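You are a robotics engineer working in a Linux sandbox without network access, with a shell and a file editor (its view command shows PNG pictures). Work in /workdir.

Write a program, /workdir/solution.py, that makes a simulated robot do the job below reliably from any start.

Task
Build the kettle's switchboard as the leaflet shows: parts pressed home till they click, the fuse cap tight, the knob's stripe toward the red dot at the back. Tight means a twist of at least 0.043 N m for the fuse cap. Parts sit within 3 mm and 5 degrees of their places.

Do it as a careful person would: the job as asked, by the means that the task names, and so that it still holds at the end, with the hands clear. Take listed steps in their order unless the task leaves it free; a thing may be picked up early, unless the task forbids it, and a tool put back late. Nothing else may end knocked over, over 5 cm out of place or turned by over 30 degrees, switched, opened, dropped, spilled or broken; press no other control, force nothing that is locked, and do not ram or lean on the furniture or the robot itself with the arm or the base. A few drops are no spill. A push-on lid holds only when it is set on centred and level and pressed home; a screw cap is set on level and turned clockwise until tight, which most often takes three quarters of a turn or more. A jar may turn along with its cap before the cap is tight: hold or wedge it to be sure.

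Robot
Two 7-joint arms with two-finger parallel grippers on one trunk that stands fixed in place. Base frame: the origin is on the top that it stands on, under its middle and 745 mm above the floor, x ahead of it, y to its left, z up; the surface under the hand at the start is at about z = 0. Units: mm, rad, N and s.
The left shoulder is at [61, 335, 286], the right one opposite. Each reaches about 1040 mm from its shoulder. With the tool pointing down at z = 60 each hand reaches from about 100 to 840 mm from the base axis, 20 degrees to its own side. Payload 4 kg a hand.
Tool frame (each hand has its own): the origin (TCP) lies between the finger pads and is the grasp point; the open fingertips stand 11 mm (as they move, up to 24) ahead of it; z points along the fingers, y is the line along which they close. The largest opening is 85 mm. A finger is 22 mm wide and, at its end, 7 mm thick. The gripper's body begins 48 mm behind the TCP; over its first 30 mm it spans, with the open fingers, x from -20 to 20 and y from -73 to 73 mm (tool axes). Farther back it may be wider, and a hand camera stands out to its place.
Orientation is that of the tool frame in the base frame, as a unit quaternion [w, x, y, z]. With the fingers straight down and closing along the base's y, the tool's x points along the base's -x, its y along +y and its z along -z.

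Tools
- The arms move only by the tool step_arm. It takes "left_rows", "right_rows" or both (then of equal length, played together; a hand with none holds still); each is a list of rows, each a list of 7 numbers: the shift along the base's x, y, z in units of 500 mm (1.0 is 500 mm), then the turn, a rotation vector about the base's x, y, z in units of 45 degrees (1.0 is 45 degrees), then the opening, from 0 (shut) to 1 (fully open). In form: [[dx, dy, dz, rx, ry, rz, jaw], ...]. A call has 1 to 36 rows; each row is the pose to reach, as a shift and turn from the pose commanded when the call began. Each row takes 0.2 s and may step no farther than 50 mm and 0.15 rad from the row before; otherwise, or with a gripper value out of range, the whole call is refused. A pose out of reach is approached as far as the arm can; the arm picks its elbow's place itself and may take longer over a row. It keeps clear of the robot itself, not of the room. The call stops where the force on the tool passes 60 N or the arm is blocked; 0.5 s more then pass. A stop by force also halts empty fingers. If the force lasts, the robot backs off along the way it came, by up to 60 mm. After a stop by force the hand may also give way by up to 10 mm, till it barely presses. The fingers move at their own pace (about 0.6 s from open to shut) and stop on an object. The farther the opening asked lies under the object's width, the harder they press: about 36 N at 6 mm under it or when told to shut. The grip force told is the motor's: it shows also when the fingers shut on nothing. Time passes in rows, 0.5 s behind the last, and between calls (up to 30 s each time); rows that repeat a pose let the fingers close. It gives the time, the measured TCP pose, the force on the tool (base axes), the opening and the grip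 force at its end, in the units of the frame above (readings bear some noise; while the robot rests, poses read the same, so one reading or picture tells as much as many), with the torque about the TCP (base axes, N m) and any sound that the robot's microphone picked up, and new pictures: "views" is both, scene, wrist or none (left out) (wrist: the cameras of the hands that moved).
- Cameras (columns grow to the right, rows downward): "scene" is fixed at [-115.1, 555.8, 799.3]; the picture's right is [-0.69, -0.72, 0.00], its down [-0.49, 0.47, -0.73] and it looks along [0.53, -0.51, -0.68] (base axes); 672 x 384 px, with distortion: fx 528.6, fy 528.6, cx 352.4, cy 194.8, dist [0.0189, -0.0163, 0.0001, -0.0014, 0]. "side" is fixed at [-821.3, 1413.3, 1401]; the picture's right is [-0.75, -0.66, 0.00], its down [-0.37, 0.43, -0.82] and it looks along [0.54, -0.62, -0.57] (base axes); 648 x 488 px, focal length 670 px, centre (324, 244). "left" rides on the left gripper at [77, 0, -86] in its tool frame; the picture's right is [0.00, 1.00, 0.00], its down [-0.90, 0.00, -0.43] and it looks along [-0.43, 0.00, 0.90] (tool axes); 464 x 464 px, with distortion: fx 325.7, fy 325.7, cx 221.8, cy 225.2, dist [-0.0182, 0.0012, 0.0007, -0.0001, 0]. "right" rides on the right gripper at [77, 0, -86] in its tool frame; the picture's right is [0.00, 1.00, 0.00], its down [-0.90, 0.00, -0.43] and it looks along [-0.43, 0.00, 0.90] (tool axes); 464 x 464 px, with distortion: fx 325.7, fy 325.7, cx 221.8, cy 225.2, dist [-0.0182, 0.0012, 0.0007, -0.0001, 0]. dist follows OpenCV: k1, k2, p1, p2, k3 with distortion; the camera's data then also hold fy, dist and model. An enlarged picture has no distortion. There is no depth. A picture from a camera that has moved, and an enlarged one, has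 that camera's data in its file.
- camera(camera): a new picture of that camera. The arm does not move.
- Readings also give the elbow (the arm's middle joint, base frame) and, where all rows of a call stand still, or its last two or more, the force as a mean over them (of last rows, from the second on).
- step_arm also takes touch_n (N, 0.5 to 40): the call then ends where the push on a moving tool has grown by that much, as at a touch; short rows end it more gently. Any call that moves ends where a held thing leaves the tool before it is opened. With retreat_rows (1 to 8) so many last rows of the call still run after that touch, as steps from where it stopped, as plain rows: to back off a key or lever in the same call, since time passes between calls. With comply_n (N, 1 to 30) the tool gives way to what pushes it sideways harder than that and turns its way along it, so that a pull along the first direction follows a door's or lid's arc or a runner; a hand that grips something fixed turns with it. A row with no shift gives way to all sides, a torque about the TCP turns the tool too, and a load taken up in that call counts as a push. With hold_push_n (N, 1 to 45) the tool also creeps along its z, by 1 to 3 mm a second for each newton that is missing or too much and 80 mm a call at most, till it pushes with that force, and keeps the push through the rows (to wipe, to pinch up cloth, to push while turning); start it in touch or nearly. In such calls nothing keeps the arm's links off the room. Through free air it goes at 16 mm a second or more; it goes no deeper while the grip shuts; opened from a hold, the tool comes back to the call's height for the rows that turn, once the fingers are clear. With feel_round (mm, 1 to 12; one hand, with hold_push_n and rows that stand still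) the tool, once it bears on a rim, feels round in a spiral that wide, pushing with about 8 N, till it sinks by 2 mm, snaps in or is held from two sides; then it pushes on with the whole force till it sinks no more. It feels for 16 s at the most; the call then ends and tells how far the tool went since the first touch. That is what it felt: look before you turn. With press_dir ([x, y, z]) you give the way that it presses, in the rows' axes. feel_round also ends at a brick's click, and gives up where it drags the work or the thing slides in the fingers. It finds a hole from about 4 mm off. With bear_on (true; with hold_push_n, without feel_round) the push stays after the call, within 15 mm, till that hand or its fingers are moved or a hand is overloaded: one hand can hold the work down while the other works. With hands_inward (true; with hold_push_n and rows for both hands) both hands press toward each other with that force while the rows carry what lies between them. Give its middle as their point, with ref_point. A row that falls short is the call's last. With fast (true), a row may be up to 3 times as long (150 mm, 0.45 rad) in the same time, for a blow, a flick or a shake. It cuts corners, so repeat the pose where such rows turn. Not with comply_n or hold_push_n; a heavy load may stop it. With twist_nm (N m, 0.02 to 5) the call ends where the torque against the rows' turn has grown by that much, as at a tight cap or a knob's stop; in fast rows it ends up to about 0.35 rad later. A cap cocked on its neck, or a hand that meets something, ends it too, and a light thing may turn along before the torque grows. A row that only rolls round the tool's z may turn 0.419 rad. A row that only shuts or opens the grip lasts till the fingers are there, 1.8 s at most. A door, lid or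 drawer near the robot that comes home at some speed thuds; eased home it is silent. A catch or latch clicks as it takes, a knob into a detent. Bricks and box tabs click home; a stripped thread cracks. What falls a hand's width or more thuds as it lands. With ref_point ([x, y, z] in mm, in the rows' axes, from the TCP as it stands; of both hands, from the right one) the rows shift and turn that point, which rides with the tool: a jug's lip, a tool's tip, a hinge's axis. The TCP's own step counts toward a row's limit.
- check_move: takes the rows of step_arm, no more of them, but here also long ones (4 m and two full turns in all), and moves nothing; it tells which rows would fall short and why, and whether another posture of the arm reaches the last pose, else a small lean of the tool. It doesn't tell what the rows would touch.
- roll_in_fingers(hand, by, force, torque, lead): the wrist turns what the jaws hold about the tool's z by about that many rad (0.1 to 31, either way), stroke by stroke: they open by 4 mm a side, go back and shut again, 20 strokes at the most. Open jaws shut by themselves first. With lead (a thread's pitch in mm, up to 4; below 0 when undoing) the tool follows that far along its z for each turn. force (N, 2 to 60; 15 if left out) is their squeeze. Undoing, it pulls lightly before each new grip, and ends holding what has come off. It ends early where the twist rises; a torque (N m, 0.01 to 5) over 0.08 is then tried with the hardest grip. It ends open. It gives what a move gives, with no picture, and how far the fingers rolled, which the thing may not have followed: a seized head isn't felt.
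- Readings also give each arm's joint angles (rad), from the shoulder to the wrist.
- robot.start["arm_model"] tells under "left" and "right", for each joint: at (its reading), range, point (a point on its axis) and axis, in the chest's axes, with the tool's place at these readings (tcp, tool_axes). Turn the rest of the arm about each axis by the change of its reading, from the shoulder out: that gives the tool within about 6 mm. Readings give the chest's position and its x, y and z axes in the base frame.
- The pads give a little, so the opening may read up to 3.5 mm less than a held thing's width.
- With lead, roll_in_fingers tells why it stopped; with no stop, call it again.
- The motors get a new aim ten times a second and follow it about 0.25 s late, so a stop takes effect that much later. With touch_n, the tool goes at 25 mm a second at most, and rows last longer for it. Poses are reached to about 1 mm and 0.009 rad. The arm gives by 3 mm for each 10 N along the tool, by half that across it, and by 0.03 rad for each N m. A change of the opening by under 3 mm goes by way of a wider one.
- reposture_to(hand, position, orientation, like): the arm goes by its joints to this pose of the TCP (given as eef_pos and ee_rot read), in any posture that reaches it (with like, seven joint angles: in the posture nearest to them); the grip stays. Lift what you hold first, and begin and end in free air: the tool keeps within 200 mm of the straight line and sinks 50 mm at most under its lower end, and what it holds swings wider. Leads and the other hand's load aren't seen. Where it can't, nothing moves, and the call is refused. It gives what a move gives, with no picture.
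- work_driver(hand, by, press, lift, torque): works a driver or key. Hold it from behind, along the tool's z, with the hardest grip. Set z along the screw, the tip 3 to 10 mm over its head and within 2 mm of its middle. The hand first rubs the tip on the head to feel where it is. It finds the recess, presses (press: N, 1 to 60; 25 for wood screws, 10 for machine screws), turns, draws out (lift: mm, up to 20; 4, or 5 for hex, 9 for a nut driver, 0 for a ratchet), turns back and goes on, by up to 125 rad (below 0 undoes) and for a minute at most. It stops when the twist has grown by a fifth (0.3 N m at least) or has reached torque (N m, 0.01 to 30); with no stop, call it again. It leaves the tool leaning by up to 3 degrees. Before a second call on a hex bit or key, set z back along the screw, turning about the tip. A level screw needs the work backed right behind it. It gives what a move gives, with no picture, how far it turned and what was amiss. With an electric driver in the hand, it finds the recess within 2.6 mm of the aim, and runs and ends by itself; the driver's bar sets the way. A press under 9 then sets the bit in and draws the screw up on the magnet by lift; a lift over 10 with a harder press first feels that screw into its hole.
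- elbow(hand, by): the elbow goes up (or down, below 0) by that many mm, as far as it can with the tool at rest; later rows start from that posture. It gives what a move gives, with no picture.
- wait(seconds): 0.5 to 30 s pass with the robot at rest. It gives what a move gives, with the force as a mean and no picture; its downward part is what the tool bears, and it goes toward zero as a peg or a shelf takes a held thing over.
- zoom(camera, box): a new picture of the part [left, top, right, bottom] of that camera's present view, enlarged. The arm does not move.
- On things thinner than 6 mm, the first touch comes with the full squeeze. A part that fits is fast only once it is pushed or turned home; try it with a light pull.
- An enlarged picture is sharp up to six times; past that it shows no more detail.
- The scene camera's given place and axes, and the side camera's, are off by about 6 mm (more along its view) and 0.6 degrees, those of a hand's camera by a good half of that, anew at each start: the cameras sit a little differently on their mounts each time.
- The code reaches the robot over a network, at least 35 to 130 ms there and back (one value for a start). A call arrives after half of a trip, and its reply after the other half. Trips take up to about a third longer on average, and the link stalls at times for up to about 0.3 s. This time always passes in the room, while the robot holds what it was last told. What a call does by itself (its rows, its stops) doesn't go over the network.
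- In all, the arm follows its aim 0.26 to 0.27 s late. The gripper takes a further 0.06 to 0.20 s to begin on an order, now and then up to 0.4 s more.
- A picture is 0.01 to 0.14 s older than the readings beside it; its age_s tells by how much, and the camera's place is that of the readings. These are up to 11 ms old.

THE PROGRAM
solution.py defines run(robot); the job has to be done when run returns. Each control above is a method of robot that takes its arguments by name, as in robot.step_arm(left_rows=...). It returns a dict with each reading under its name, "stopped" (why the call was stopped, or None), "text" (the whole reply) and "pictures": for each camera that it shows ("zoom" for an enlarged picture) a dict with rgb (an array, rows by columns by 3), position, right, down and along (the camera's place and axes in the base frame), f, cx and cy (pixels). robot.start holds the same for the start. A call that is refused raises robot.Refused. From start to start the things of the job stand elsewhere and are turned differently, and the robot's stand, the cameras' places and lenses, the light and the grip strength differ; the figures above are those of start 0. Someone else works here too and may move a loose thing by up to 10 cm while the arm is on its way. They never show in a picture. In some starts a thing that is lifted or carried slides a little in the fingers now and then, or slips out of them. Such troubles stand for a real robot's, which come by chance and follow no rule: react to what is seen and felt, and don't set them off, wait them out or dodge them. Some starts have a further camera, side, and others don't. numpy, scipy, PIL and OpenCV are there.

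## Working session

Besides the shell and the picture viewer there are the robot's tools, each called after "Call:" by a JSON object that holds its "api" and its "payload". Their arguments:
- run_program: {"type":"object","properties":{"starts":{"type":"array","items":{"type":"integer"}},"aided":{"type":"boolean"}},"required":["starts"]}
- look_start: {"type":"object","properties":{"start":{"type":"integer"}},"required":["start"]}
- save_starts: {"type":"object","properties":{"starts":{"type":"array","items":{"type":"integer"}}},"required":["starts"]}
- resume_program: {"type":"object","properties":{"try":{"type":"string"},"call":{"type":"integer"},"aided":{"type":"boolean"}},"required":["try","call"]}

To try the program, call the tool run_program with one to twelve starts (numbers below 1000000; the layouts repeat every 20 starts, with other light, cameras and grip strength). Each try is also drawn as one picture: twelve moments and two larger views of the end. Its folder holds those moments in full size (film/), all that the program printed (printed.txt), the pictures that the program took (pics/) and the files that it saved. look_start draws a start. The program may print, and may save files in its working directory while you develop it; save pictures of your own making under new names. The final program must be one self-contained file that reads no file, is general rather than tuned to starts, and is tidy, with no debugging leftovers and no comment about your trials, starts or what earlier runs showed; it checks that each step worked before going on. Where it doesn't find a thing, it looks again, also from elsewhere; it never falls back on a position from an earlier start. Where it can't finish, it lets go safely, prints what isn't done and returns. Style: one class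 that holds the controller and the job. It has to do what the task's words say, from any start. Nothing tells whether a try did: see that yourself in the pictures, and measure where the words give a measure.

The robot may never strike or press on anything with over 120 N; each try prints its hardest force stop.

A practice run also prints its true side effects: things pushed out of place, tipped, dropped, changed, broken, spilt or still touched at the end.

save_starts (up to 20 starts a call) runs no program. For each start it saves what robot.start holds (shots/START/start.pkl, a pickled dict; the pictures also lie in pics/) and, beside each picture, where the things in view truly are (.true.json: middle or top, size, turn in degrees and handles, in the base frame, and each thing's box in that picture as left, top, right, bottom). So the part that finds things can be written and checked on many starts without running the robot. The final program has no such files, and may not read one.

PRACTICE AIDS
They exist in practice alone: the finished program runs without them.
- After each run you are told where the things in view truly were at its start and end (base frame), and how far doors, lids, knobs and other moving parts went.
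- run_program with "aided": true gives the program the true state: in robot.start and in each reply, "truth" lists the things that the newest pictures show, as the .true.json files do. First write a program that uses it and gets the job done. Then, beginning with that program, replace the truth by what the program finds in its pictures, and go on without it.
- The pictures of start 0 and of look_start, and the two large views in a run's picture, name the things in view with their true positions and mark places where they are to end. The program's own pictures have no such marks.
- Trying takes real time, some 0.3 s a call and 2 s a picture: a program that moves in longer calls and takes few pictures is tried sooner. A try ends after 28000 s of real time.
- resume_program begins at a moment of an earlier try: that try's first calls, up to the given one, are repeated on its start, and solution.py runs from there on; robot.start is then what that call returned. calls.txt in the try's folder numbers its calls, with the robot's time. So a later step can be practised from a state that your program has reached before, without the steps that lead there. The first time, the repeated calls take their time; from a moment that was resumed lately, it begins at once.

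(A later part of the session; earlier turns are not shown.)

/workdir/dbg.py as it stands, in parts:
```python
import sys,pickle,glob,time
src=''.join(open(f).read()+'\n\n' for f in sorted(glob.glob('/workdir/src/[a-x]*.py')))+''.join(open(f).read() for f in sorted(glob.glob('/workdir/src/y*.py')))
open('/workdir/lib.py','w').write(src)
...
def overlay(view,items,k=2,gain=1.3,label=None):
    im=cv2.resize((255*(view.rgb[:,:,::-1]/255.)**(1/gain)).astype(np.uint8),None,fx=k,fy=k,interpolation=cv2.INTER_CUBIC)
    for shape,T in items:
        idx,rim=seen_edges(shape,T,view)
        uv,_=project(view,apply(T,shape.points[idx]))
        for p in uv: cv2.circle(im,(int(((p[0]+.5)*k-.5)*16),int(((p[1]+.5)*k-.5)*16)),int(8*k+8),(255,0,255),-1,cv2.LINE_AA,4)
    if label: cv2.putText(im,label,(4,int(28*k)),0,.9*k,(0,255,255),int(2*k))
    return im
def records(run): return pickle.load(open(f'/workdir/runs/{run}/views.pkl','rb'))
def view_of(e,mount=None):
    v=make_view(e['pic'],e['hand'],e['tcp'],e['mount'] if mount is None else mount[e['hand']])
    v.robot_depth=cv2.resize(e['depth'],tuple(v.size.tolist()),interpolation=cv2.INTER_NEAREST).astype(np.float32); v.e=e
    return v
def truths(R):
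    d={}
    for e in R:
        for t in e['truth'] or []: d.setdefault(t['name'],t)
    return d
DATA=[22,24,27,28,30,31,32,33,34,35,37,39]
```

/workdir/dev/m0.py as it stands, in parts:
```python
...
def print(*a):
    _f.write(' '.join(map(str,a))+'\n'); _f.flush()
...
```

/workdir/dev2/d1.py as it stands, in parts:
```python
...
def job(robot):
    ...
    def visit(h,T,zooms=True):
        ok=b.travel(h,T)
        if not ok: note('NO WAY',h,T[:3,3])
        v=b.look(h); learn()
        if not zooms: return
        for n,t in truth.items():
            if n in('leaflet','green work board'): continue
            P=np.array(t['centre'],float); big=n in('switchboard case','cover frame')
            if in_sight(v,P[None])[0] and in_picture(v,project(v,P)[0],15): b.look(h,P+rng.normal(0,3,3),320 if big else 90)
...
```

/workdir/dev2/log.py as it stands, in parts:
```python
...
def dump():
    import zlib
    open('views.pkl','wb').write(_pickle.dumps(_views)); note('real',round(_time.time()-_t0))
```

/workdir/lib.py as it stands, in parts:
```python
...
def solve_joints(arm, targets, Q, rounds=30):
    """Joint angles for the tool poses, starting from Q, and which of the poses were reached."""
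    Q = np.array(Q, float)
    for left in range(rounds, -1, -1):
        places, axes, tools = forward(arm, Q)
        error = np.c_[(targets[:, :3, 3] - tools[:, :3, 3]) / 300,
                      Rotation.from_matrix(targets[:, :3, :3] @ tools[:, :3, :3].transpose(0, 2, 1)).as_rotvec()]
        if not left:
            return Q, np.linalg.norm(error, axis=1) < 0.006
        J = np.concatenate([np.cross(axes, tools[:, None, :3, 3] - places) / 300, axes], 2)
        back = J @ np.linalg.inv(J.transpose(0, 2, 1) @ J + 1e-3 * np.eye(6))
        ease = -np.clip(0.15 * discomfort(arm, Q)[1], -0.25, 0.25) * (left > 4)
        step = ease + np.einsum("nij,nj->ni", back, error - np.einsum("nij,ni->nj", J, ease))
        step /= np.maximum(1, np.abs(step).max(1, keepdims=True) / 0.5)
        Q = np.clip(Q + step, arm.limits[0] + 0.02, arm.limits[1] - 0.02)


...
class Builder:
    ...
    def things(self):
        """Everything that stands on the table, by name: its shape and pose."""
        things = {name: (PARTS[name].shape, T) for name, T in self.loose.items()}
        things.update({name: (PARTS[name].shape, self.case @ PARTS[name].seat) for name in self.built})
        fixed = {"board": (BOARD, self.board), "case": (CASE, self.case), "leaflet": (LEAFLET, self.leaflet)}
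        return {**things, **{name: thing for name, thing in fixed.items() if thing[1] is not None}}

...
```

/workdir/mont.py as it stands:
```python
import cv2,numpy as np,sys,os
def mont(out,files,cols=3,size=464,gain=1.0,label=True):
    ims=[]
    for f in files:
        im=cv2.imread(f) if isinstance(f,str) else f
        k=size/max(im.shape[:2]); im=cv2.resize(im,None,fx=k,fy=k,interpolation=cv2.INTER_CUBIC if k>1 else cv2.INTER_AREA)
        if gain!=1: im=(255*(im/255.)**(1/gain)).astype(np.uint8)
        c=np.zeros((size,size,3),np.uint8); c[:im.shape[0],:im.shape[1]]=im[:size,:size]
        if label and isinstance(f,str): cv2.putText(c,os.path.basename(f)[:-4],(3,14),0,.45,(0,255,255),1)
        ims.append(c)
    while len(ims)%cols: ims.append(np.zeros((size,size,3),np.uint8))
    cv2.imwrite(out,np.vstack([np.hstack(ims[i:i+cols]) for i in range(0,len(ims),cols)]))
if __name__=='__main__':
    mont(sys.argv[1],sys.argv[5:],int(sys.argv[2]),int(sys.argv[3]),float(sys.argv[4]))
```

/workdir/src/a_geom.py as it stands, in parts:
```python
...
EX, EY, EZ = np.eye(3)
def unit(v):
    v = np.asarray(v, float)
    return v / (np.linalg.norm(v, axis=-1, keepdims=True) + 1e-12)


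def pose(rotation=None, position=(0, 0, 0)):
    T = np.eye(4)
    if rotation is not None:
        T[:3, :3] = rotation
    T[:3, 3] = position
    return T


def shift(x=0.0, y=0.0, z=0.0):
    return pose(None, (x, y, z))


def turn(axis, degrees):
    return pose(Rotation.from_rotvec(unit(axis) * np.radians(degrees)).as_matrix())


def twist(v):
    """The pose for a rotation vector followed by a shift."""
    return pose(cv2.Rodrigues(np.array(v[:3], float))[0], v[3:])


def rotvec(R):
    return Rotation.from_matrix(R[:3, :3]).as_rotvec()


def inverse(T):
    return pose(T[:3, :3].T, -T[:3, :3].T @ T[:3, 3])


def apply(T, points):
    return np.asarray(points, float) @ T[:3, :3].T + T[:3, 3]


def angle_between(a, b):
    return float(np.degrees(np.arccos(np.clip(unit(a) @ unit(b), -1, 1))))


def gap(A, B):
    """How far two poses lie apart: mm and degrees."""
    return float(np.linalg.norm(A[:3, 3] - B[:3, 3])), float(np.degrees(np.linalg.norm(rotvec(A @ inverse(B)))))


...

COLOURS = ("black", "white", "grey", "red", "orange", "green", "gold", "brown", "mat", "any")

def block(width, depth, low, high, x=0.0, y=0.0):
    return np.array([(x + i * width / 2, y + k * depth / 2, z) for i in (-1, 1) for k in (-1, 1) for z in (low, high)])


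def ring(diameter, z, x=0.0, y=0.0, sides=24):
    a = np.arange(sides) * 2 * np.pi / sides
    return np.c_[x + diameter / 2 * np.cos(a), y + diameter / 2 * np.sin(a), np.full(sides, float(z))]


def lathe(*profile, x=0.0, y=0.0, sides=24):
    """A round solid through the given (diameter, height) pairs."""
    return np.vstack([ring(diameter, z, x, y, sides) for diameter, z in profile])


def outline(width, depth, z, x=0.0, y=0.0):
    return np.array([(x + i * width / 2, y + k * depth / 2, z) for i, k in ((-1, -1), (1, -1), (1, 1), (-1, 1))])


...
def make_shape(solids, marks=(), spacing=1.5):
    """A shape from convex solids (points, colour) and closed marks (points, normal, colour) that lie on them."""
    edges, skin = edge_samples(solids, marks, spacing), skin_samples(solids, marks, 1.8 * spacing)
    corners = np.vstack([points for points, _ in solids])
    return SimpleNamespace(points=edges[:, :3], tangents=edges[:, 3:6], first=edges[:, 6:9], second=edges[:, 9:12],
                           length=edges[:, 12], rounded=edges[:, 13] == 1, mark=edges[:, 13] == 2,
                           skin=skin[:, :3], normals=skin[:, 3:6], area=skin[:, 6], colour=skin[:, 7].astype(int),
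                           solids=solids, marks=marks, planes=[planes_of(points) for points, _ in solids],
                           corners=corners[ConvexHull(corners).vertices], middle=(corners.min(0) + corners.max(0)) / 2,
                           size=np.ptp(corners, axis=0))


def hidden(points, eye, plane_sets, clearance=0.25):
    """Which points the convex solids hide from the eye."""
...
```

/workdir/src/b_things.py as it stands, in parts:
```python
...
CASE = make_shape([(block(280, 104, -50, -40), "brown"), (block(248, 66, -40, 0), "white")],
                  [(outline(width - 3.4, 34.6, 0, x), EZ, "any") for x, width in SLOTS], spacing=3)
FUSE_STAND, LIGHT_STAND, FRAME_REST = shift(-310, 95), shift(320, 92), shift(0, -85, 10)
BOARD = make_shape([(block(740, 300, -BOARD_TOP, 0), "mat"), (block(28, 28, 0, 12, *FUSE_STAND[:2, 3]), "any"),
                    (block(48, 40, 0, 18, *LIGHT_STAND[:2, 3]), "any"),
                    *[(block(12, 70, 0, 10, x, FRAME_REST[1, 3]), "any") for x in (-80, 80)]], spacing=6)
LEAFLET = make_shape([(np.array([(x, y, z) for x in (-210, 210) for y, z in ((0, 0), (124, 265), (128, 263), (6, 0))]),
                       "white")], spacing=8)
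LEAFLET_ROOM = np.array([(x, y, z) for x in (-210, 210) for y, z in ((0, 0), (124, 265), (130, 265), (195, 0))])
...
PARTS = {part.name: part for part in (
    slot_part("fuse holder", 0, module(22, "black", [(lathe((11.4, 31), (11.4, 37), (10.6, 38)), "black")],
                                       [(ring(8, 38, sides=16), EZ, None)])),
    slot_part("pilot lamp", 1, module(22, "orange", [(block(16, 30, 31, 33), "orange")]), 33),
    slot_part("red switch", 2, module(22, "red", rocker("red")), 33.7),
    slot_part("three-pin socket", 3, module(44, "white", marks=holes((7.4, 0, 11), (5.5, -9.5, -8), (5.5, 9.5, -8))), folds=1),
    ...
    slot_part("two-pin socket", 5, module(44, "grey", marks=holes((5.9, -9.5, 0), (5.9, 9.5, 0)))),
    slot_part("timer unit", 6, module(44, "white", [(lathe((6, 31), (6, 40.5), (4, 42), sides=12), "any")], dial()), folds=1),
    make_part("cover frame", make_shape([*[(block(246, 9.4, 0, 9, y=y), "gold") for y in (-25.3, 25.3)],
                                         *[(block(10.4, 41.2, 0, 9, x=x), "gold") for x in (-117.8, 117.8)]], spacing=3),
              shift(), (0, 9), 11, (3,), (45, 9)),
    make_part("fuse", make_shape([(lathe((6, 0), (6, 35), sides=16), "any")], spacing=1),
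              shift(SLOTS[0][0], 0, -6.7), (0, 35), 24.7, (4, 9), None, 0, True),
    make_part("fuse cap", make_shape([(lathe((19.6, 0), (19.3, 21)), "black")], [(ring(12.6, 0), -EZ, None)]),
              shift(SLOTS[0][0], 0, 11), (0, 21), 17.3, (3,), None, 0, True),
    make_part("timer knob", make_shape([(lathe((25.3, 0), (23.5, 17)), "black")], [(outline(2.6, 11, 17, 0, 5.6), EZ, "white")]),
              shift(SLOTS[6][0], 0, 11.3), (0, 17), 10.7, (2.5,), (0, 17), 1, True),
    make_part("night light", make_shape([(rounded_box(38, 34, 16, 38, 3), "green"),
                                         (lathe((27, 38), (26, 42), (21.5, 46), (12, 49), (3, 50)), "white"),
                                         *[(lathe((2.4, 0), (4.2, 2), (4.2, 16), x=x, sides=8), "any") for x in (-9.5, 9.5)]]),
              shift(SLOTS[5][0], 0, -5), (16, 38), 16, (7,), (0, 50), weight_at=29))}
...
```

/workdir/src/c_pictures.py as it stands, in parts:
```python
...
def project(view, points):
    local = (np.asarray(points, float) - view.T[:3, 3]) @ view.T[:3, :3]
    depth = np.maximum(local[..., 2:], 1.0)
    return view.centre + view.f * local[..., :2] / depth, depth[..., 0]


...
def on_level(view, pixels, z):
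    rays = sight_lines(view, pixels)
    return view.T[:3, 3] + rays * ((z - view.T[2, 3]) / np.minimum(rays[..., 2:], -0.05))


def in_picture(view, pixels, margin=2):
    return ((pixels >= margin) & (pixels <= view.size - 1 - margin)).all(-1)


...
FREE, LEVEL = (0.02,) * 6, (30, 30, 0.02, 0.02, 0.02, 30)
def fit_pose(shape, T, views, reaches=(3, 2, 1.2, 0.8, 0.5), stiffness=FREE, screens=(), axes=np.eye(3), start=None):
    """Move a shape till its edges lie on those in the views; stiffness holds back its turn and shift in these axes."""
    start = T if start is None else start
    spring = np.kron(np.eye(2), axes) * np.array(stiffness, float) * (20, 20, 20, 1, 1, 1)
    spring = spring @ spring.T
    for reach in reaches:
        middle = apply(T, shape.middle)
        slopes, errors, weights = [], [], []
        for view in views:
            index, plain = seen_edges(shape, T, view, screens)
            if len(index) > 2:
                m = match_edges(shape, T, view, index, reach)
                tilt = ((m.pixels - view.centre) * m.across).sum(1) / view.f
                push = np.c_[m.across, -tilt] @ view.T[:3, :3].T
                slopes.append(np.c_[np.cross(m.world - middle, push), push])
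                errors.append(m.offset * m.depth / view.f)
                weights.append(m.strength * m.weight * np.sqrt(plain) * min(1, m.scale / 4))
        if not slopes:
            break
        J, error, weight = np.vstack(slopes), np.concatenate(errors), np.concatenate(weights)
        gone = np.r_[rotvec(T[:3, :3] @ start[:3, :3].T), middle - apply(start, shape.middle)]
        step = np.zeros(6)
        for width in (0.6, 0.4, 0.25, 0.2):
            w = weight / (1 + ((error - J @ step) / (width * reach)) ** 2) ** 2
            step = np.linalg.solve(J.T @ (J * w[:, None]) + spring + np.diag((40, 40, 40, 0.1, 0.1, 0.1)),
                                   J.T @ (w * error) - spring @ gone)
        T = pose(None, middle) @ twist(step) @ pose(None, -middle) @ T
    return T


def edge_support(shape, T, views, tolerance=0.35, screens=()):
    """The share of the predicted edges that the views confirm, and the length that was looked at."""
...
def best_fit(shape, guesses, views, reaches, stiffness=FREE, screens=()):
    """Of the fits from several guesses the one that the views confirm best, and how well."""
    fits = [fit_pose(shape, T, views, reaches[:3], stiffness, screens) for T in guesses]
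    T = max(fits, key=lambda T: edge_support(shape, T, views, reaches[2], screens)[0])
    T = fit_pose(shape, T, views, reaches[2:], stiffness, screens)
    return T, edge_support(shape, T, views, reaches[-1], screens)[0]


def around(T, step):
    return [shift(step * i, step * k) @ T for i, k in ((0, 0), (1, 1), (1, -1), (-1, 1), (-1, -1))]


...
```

View /tmp/m.png

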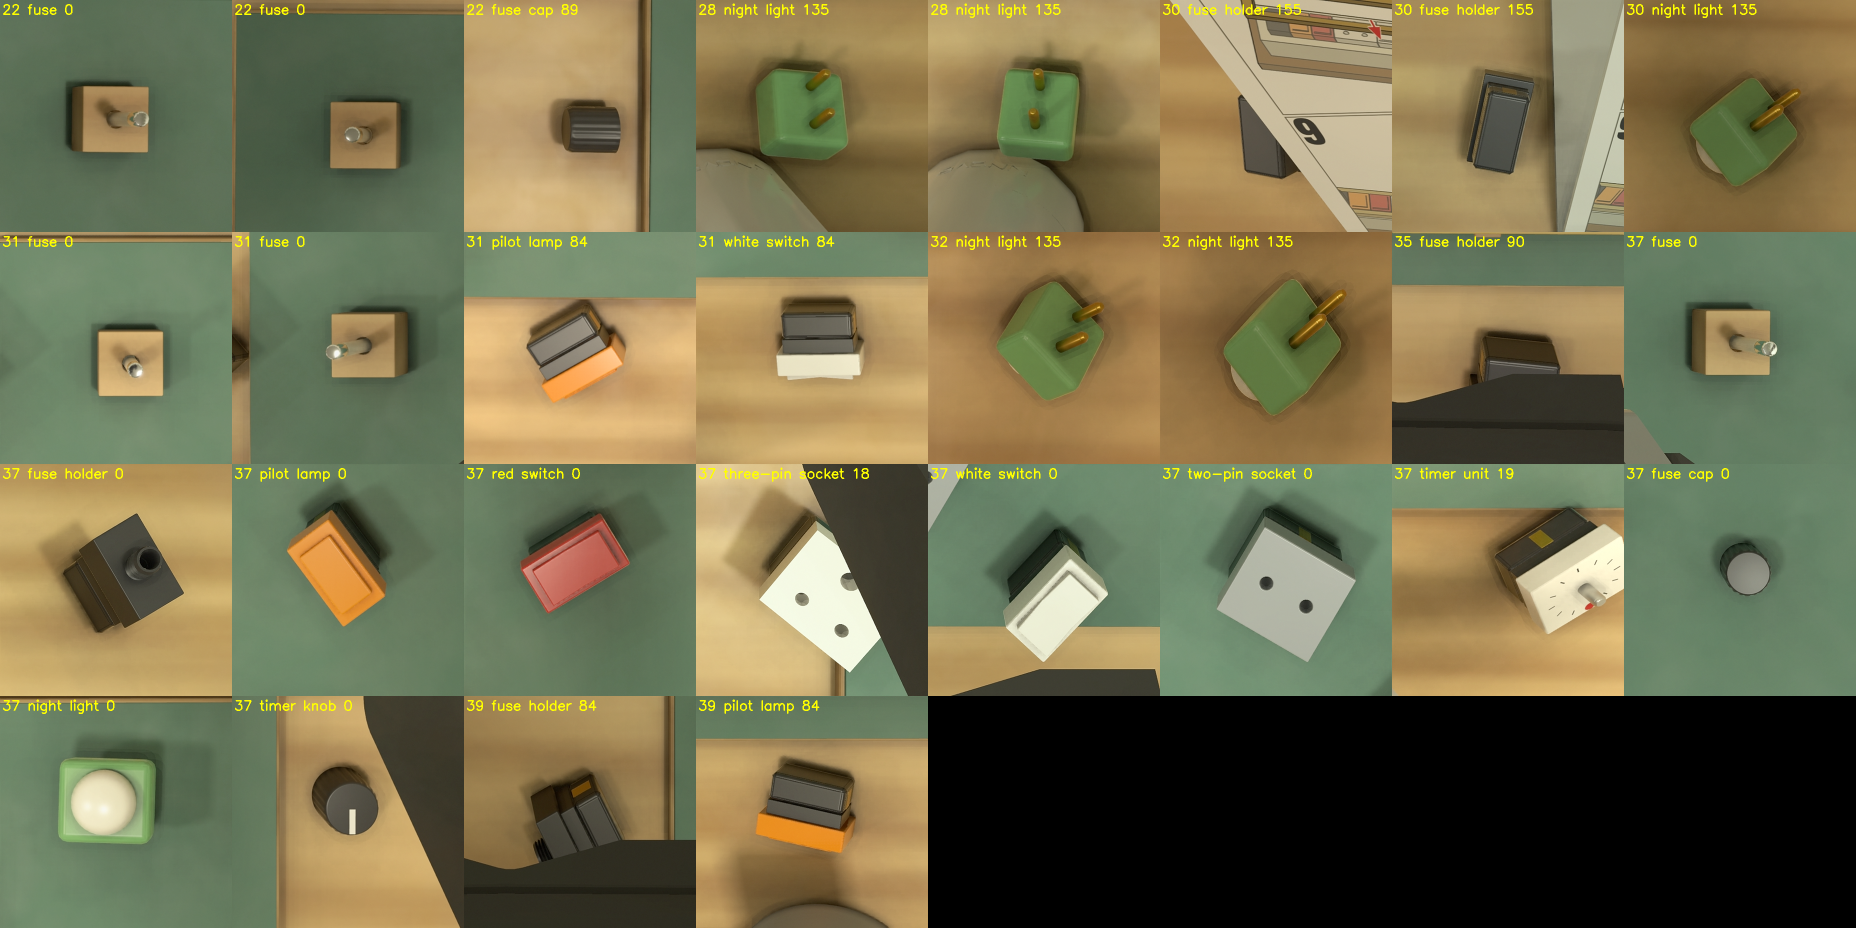

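```bash
cd /workdir && python3 - <<'E'
p='src/a_geom.py'; s=open(p).read()
s=s.replace('''COLOURS = ("black", "white", "grey", "red", "orange", "green", "gold", "brown", "mat", "any")''','''COLOURS = ("black", "white", "grey", "red", "orange", "green", "steel", "gold", "brown", "mat", "wood", "any")''')
s=s.replace('''size=np.ptp(corners, axis=0))''','''size=np.ptp(corners, axis=0), shown=None)''')
s=s.replace('''def gap(A, B):''','''def tilt(T):
    return angle_between(T[:3, 2], EZ)


def about(point, T):
    """The motion T, made about this point."""
    return pose(None, point) @ T @ pose(None, -np.asarray(point))


def spread_directions(count):
    z, a = 1 - (2 * np.arange(count) + 1) / count, 2.39996 * np.arange(count)
    return np.c_[np.sqrt(1 - z * z) * np.cos(a), np.sqrt(1 - z * z) * np.sin(a), z]


def leaning(source, target):
    """The shortest turn that takes one direction to another."""
    axis = np.cross(source, target)
    return turn(axis if np.linalg.norm(axis) > 1e-9 else EX, angle_between(source, target))


def gap(A, B):''')
open(p,'w').write(s)
p='src/b_things.py'; s=open(p).read()
s=s.replace('''(lathe((6, 0), (6, 35), sides=16), "any")''','''(lathe((6, 0), (6, 35), sides=16), "steel")''')
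s=s.replace('''[(outline(2.6, 11, 17, 0, 5.6), EZ, "white")]),''','''
                                       [(outline(2.6, 11, 17, 0, 5.6), EZ, "white"), (ring(6.4, 0, sides=12), -EZ, None)]),''').replace('"black")], \n','"black")],\n')
s=s.replace('''(block(28, 28, 0, 12, *FUSE_STAND[:2, 3]), "any")''','''(block(28, 28, 0, 12, *FUSE_STAND[:2, 3]), "wood")''')
s=s.replace('''FRAME_REST[1, 3]), "any")''','''FRAME_REST[1, 3]), "wood")''')
s=s.replace('''(lathe((2.4, 0), (4.2, 2), (4.2, 16), x=x, sides=8), "any")''','''(lathe((2.4, 0), (4.2, 2), (4.2, 16), x=x, sides=8), "any")''')
s=s.replace('''(lathe((6, 31), (6, 40.5), (4, 42), sides=12), "any")''','''(lathe((6, 31), (6, 40.5), (4, 42), sides=12), "steel")''')
open(p,'w').write(s)
p='src/c_pictures.py'; s=open(p).read()
s=s.replace("T = pose(None, middle) @ twist(step) @ pose(None, -middle) @ T","T = about(middle, twist(step)) @ T")
s=s.replace("tilt = ((m.pixels","slant = ((m.pixels").replace("np.c_[m.across, -tilt]","np.c_[m.across, -slant]")
open(p,'w').write(s)
E
cat > src/c2_find.py <<'E'
# ---------------------------------------------------------------- finding things by their colours and edges

# colour: share, then the means and the spreads of log red / green, log green / blue and log brightness, against the mat's
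PALETTE = {
    "black": ((.35, .28, -.14, -.15, .03, .04, .35), (.25, .09, .07, -1.45, .1, .08, .3), (.2, .5, .32, -1.15, .08, .13, .28),
              (.2, .28, -.01, -1.05, .08, .07, .4)),
    "white": ((.7, .28, -.13, .95, .03, .04, .16), (.15, .29, -.07, .65, .03, .04, .2), (.15, .3, 0, .05, .07, .07, .45)),
    "grey": ((.8, .255, -.16, .5, .025, .035, .2), (.2, .26, -.05, -.35, .08, .07, .4)),
    "red": ((.4, 1.37, -.03, -.14, .12, .05, .2), (.3, 1.05, -.12, .27, .15, .04, .2), (.2, 1.4, .14, -.75, .25, .1, .25),
            (.1, .65, -.16, .65, .2, .04, .2)),
    "orange": ((.4, .78, .64, .17, .06, .17, .3), (.4, .85, 1.17, 0, .05, .33, .3), (.15, .64, .25, .55, .07, .14, .15),
               (.05, .4, -.1, .9, .1, .1, .15)),
    "green": ((.45, -.11, .32, .2, .04, .06, .22), (.35, -.09, .4, -.26, .09, .07, .25), (.2, 0, .2, .36, .07, .08, .28)),
    "steel": ((.5, .31, 0, 0, .05, .06, .35), (.4, .29, -.08, .5, .04, .05, .35), (.1, .15, 0, .1, .08, .05, .3)),
    "gold": ((.45, .43, .38, .43, .025, .08, .18), (.25, .39, .22, .6, .025, .09, .18), (.2, .42, .53, -.5, .07, .15, .25),
             (.1, .31, .03, .7, .05, .2, .4)),
    "brown": ((.4, .65, .4, -.7, .04, .09, .33), (.35, .59, .23, -.4, .05, .08, .25), (.25, .48, .03, .06, .06, .08, .26)),
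    "mat": ((.85, 0, 0, 0, .03, .03, .18), (.15, .01, .03, -.42, .035, .035, .2)),
    "wood": ((.45, .49, .25, .33, .03, .05, .16), (.35, .46, .19, .52, .03, .06, .16), (.15, .52, .3, .05, .035, .045, .24),
             (.05, .53, .32, -.35, .04, .05, .2))}
SHADES = (np.arange(-0.4, 1.9, 0.02), np.arange(-0.5, 1.7, 0.025), np.arange(-2.0, 1.5, 0.1))
VIEW_DIRECTIONS = spread_directions(150)


def colour_table():
    """How well each colour explains each shade, from 0 to 1; and how surely the shade is that of a part."""
    density = np.zeros((len(COLOURS), *map(len, SHADES)), np.float32)
    for colour, lumps in PALETTE.items():
        for share, *lump in lumps:
            bells = [np.exp(-0.5 * ((axis - mean) / spread) ** 2) / spread for axis, mean, spread in zip(SHADES, lump, lump[3:])]
            density[COLOURS.index(colour)] += share * np.einsum("i,j,k->ijk", *bells)
    density = density.reshape(len(COLOURS), -1)
    parts, ground = density[:COLOURS.index("gold")].max(0), density[COLOURS.index("mat"):].max(0)
    fits = (density + 0.01) / (density + 0.03 + np.maximum(0.03 * density.max(0), 0.4 * (ground - density)))
    fits[COLOURS.index("any")] = 0.6
    return fits, parts / (parts + 3 * ground + 0.1)


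FITS, FOREGROUND = colour_table()


def mat_colour(view):
    pixels = view.tone[view.robot_depth > 500]
    red, green, blue = pixels.T
    pixels = pixels[(green > 1.04 * red) & (green > 1.1 * blue) & (green > 25)]
    return np.median(pixels, 0) if len(pixels) > 8000 else None


def read_shades(view, mat):
    logs = np.log(view.tone + 6) - np.log(mat + 6).astype(np.float32)
    features = (logs[..., 0] - logs[..., 1], logs[..., 1] - logs[..., 2], logs.mean(2))
    view.shade = np.ravel_multi_index([np.round((feature - axis[0]) / (axis[1] - axis[0])).astype(int)
                                       for feature, axis in zip(features, SHADES)], [*map(len, SHADES)], mode="clip").astype(np.int32)
    view.unexplained = view.robot_depth > 5000


def silhouette(view, points, grow):
    """The pixels that a convex solid, grown by so many mm, covers."""
    mask = np.zeros(view.shade.shape, np.uint8)
    pixels, depth = project(view, points)
    hull = cv2.convexHull(np.clip(np.round(pixels), -2e4, 2e4).astype(np.int32))
    cv2.fillConvexPoly(mask, hull, 1)
    cv2.polylines(mask, [hull], True, 1, int(np.clip(2 * grow * view.f / np.median(depth), 1, 80)))
    return mask > 0


def explain(view, things, grow=2.5):
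    """Mark the pixels that the robot and the known things (by name: shape and pose) account for."""
    view.unexplained = cv2.erode((view.robot_depth > 5000).astype(np.uint8), np.ones((5, 5))) > 0
    for name, (shape, T) in things.items():
        if in_picture(view, project(view, apply(T, shape.points))[0], -60).any() or name in ("case", "leaflet"):
            pieces = {"leaflet": [(LEAFLET_ROOM, "any")], "board": [piece for piece in shape.solids if piece[1] == "any"],
                      "case": shape.solids + [(points, "any") for points, _, _ in shape.marks]}.get(name, shape.solids)
            for points, colour in pieces:
                covered = silhouette(view, apply(T, points), grow)
                if name == "case" and colour != "any":
                    covered[covered] = FITS[COLOURS.index(colour)][view.shade[covered]] > 0.2
                view.unexplained &= ~covered


def find_spots(view, level=20.0):
    """Patches in a part's colours that nothing known explains: their place, size and area in each colour."""
    scale = view.f / np.linalg.norm(on_level(view, view.size / 2, level) - view.T[:3, 3])
    brush = cv2.getStructuringElement(cv2.MORPH_ELLIPSE, (max(3, int(3.5 * scale)),) * 2)
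    mask = ((FOREGROUND[view.shade] > 0.5) & view.unexplained).astype(np.uint8)
    mask = cv2.morphologyEx(cv2.morphologyEx(mask, cv2.MORPH_OPEN, brush), cv2.MORPH_CLOSE, brush)
    count, labels = cv2.connectedComponents(mask)
    spots = []
    for label in range(1, count):
        rows, columns = np.nonzero(labels == label)
        places = on_level(view, np.c_[columns, rows], level)
        middle = on_level(view, (columns.mean(), rows.mean()), level)
        pixel_area = (project(view, middle)[1] / view.f) ** 2
        size = 2 * np.linalg.norm(places - middle, axis=1).max()
        if len(rows) * pixel_area > 50 and size < 190:
            areas = (FITS[:, view.shade[rows, columns]] > 0.6).sum(1) * pixel_area
            spots.append(SimpleNamespace(point=middle, size=size, view=view, area=len(rows) * pixel_area, areas=areas,
                                         ray=unit(middle - view.T[:3, 3])))
    return spots


def height_map(things):
    """The height of whatever lies under a place, in cells of 3 mm."""
    heights = np.zeros((500, 700), np.float32)
    solids = [apply(T, points) for name, (shape, T) in things.items() if name != "leaflet" for points, _ in shape.solids]
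    for points in sorted(solids, key=lambda points: points[:, 2].max()):
        hull = cv2.convexHull(np.round(points[:, 1::-1] / 3 + (350, 100)).astype(np.int32))
        cv2.fillConvexPoly(heights, hull, float(points[:, 2].max()))
    return cv2.erode(heights, np.ones((2, 2)))


def lift_needed(shape, poses, heights):
    """How far each of the poses has to rise to rest on what lies under it."""
    points = np.vstack([shape.corners[::1 + len(shape.corners) // 40], shape.skin[::1 + len(shape.skin) // 60]])
    world = points @ poses[:, :3, :3].transpose(0, 2, 1) + poses[:, None, :3, 3]
    cells = np.clip(np.round(world[..., :2] / 3 + (100, 350)).astype(int), 0, np.array(heights.shape) - 1)
    return (heights[cells[..., 0], cells[..., 1]] - world[..., 2]).max(1)


def colour_scores(shape, poses, views, samples=150):
    """For each pose the area that shows the right colour less the area that does not, and the area looked at."""
    if shape.shown is None:
        shape.shown = np.array([~hidden(shape.skin, shape.middle + 400 * direction, shape.planes) for direction in VIEW_DIRECTIONS])
    step = max(1, len(shape.skin) // (2 * samples))
    score, looked_at = np.zeros((2, len(poses)))
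    for view in views:
        local = (inverse(view.T) @ poses).astype(np.float32)
        towards = unit(-np.einsum("nij,ni->nj", local[:, :3, :3], local[:, :3, 3]) - shape.middle)
        weight = np.maximum(0, towards @ shape.normals[::step].T) * shape.shown[:, ::step][(towards @ VIEW_DIRECTIONS.T).argmax(1)]
        which, index = np.nonzero(weight)
        points = (shape.skin[::step].astype(np.float32) @ local[:, :3, :3].transpose(0, 2, 1) + local[:, None, :3, 3])[which, index]
        pixels = view.centre + 0.5 + view.f * points[:, :2] / np.maximum(points[:, 2:], 1)
        column, row = np.clip(pixels, 0, view.size - 1).astype(int).T
        area = weight[which, index] * shape.area[::step][index] * step * in_picture(view, pixels) * view.unexplained[row, column]
        score += np.bincount(which, area * (2 * FITS[shape.colour[::step][index], view.shade[row, column]] - 1), len(poses))
        looked_at += np.bincount(which, area, len(poses))
    return score, looked_at


def climb(shape, poses, views, steps, settle, random):
    """Shake the poses by the given (keep, tries, turn, shift) steps and keep for each what scores best."""
    scores = colour_scores(shape, poses, views)[0]
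    for keep, tries, turn_by, shift_by in steps:
        poses = poses[np.argsort(-scores)[:keep]]
        shaken = np.repeat(poses, tries, 0)
        noise = random.normal(size=(len(shaken), 6)) * np.r_[np.radians(turn_by), shift_by]
        noise[::tries] = 0
        middles = shaken[:, :3, :3] @ shape.middle + shaken[:, :3, 3] + noise[:, 3:]
        shaken[:, :3, :3] = Rotation.from_rotvec(noise[:, :3]).as_matrix() @ shaken[:, :3, :3]
        shaken[:, :3, 3] = middles - shaken[:, :3, :3] @ shape.middle
        shaken = settle(shaken)
        table = colour_scores(shape, shaken, views)[0].reshape(-1, tries)
        poses, scores = shaken[np.arange(len(table)) * tries + table.argmax(1)], table.max(1)
    return poses[np.argsort(-scores)]


def find_level(shape, guess, spread, views, screens=()):
    """A large thing that stands level within (mm, mm, degrees) of a guess: its pose and how well its edges fit."""
    random = np.random.default_rng(0)
    poses = np.array([shift(x, y) @ guess @ turn(EZ, yaw) for x, y, yaw in random.uniform(-1, 1, (1500, 3)) * spread] + [guess])
    steps = [(keep, 12, (0, 0, size / 4), (size, size, 0)) for keep, size in ((40, 16), (20, 10), (10, 6), (6, 4), (3, 2), (3, 2))]
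    poses = climb(shape, poses, views, steps, lambda poses: poses, random)
    return best_fit(shape, around(poses[0], 5), views, (10, 6, 4, 3, 2, 1.5), LEVEL, screens)


def judge(part, T, views, screens):
    colour, area = (float(value[0]) for value in colour_scores(part.shape, T[None], views, 1000))
    support, length = edge_support(part.shape, T, views, 0.5, screens)
    return SimpleNamespace(part=part, T=T, support=support, colour=colour / (area + 1e-6), area=area,
                           score=colour + 12 * length * (support - 0.2))


def lookalikes(part, T):
    """Poses in which the part has much the same outline."""
    turns = [turn(EZ, angle) for angle in (range(0, 360, 20) if part.is_round else (0, 90, 180, 270))]
    if part.folds != 1:
        turns = turns[:1 if part.is_round else 2]
    if part.name in ("fuse cap", "timer knob", "fuse holder"):
        turns += [turn(EY, 180) @ R for R in turns]
    return [T @ about(part.shape.middle, R) for R in turns]


def refine(part, T, views, heights, screens, reaches=(4, 2.5, 1.5, 1, 0.7)):
    """Fit a lying or standing part's edges; one that stands about upright on something flat is set right on it."""
    spin = T @ pose(None, -T[:3, 3] @ T[:3, :3])
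    loose = np.array((0.15, 0.15, 5 if part.folds == 0 else 0.15, 0.05, 0.05, 0.05))
    found = judge(part, fit_pose(part.shape, T, views, reaches, loose, screens, spin[:3, :3]), views, screens)
    if tilt(found.T) < 14:
        middle = apply(found.T, part.shape.middle)
        upright = about(middle, leaning(found.T[:3, 2], EZ)) @ found.T
        lift = lift_needed(part.shape, upright[None], heights)[0]
        if abs(lift) < 10:
            ray = middle - views[-1].T[:3, 3]
            upright = shift(*ray * lift / min(ray[2], -50)) @ upright
            level = judge(part, fit_pose(part.shape, upright, views, reaches[1:], LEVEL, screens), views, screens)
            found = max(found, level, key=lambda fit: fit.score + 0.06 * abs(fit.score) * (fit is level))
    return found


def recognise(part, spots, views, heights, screens):
    """The pose of a part that explains these patches best, with its scores."""
    shape, random = part.shape, np.random.default_rng(1)
    ups = np.vstack([EZ, -EZ, EX, -EX, EY, -EY, spread_directions(60)])
    if part.folds != 1:
        ups = ups[(ups[:, 0] >= 0) & ((np.abs(ups[:, 1]) < 0.3) | (not part.is_round))]
    turns = np.array([turn(EZ, yaw) @ leaning(up, EZ) for up in ups for yaw in range(0, 360, 18)])

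    def settle(poses):
        poses[:, 2, 3] += lift_needed(shape, poses, heights)
        return poses

    spot = max(spots, key=lambda spot: spot.area)
    poses = turns.copy()
    poses[:, :3, 3] = spot.point - poses[:, :3, :3] @ shape.middle
    poses[:, :3, 3] += lift_needed(shape, poses, heights)[:, None] * spot.ray / spot.ray[2]
    wide = max(4.0, (spot.size - np.linalg.norm(shape.size)) / 2)
    steps = [(150, 6, (3, 3, 5), (wide, wide, 0)), (50, 10, (5, 5, 5), (4, 4, 0)), (30, 10, (4, 4, 4), (2, 2, 0)),
             (20, 12, (3, 3, 3), (1.2, 1.2, 0))]
    guesses = []
    for T in climb(shape, settle(poses), views, steps, settle, random):
        if len(guesses) < 4 and all(angle_between(T[2, :3], other[2, :3]) > 15 for other in guesses):
            guesses.append(T)
    found = max((refine(part, T, views, heights, screens) for T in guesses), key=lambda fit: fit.score)
    return best_lookalike(found, views, heights, screens)


def best_lookalike(found, views, heights, screens):
    part = found.part
    poses = lookalikes(part, found.T)[1:]
    if part.is_round:
        poses = sorted(poses, key=lambda T: -judge(part, T, views, screens).score)[:2]
    return max([found, *(refine(part, T, views, heights, screens, (3, 2, 1.2, 0.7)) for T in poses)], key=lambda fit: fit.score)


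def could_be(part, spots):
    """Whether the patches show enough of the part's main colour."""
    colour = {"night light": "green", "fuse": "steel"}.get(part.name) or part.shape.solids[-1 if part.is_round else 1][1]
    return any(spot.areas[COLOURS.index(colour)] > min(0.15 * spot.area, 200) for spot in spots)
E
mv src/c_pictures.py src/c1_pictures.py
cat > /tmp/t.py <<'E'
import sys; sys.path.insert(0,'/workdir')
from dbg import *
cal=pickle.load(open('/tmp/cal.pkl','rb')); ims=[]; OUT={}
for s in DATA:
    R=records(f'018_start{s}'); t=truths(R); W=[view_of(e) for e in R if e['point'] is None]; t0=time.time()
    two=W[2:4]; mat={v.hand:mat_colour(v) for v in two}
    for v in W: read_shades(v,mat[v.hand])
    P=np.vstack([on_level(v,np.argwhere((FITS[COLOURS.index('mat')][v.shade]>.7)&v.unexplained)[::20,::-1],9) for v in two])
    c=(np.percentile(P,2,0)+np.percentile(P,98,0))/2
    B,sb=find_level(BOARD,shift(c[0],c[1],9)@turn(EZ,-90),(50,90,15),two)
    C,sc=find_level(CASE,B@shift(0,40,50),(110,110,20),two)
    L,sl=find_level(LEAFLET,B@shift(90,175,-9),(70,200,10),two)
    F,sf=find_level(PARTS['cover frame'].shape,B@FRAME_REST,(60,110,15),W[2:6])
    l=t['leaflet']; LF=shift(*l['centre'][:2],0)@turn(EZ,l['yaw'])@shift(0,-97)
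    e=lambda T,c,yaw:(T[:2,3]-c[:2]).round(1).tolist()+[round(float(np.degrees(rotvec(T)[2])-yaw),1)]
    print(s,round(time.time()-t0,1),'board',e(B,t['green work board']['centre'],-90),round(sb,2),'case',e(C,t['switchboard case']['centre'],-90),round(sc,2),'leaf',e(L,LF[:2,3],l['yaw']),round(sl,2),'frame',e(F,t['cover frame']['centre'],-90),round(sf,2))
    OUT[s]=(mat,B,C,L,F)
    if s in(27,30):
        for v in W[:8]:
            explain(v,dict(board=(BOARD,B),case=(CASE,C),leaflet=(LEAFLET,L),frame=(PARTS['cover frame'].shape,F)),8)
            im=overlay(v,[(BOARD,B),(CASE,C),(LEAFLET,L),(PARTS['cover frame'].shape,F)],1,1); im[~v.unexplained]//=2
            for sp in find_spots(v):
                u,d=project(v,sp.point); cv2.circle(im,tuple(int(x) for x in u),int(sp.size/2*v.f/d)+3,(0,255,255),1)
            ims.append(im)
pickle.dump(OUT,open('/tmp/big.pkl','wb'))
mont('/tmp/m.png',ims,4,440)
E
python3 /tmp/t.py
```

```text
22 3.9 board [10.1, -6.6, 4.8] 0.22 case [-1.7, -2.7, 0.6] 0.57 leaf [46.1, 1.8, 3.6] 0.3 frame [-2.9, -3.1, 0.0] 0.59
24 2.2 board [20.5, -5.6, 4.3] 0.22 case [3.5, 2.2, 0.3] 0.72 leaf [45.6, 6.8, 6.8] 0.4 frame [1.5, -0.9, 0.5] 0.48
27 2.2 board [22.4, -2.3, 4.7] 0.18 case [1.2, 5.7, -0.2] 0.55 leaf [46.3, -6.8, 1.8] 0.37 frame [-0.1, 5.2, 0.1] 0.57
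28 2.2 board [26.1, -12.6, 4.2] 0.21 case [0.9, -1.7, -1.2] 0.51 leaf [47.8, 10.1, 2.7] 0.25 frame [-1.3, 2.8, -0.4] 0.48
30 3.0 board [19.4, 0.8, 1.1] 0.31 case [2.0, -1.4, 0.4] 0.52 leaf [65.9, -6.0, -8.9] 0.31 frame [-2.3, 3.8, 0.2] 0.54
31 3.0 board [24.1, -11.8, 2.0] 0.28 case [-0.5, -3.1, 0.5] 0.61 leaf [77.6, -3.6, 8.1] 0.26 frame [-0.4, -2.1, -0.3] 0.51
32 2.8 board [3.6, -6.5, 0.1] 0.51 case [1.9, -7.0, -0.0] 0.71 leaf [42.2, 5.8, 3.1] 0.34 frame [1.2, -6.5, 0.0] 0.47
33 2.0 board [24.8, 4.5, 1.5] 0.34 case [0.2, 4.7, -0.0] 0.63 leaf [68.4, 16.2, 0.4] 0.54 frame [0.4, 5.0, -0.0] 0.63
34 2.3 board [22.5, -7.0, 4.5] 0.23 case [-2.5, 2.6, 0.1] 0.69 leaf [39.5, -6.4, 0.7] 0.39 frame [-0.5, -2.5, 0.0] 0.45
35 2.5 board [29.3, -7.6, 0.1] 0.29 case [2.2, -2.4, -0.3] 0.71 leaf [38.5, -7.2, 3.0] 0.43 frame [-0.5, -2.6, 0.1] 0.57
37 2.3 board [26.5, 5.5, 8.3] 0.22 case [4.1, -3.1, 0.3] 0.56 leaf [69.8, 9.5, 0.4] 0.46 frame [3.3, 3.2, -0.0] 0.52
39 2.2 board [17.1, 2.4, 7.0] 0.17 case [1.6, -0.0, 0.4] 0.49 leaf [44.9, -8.1, 2.5] 0.39 frame [1.3, 1.4, 0.3] 0.54
```

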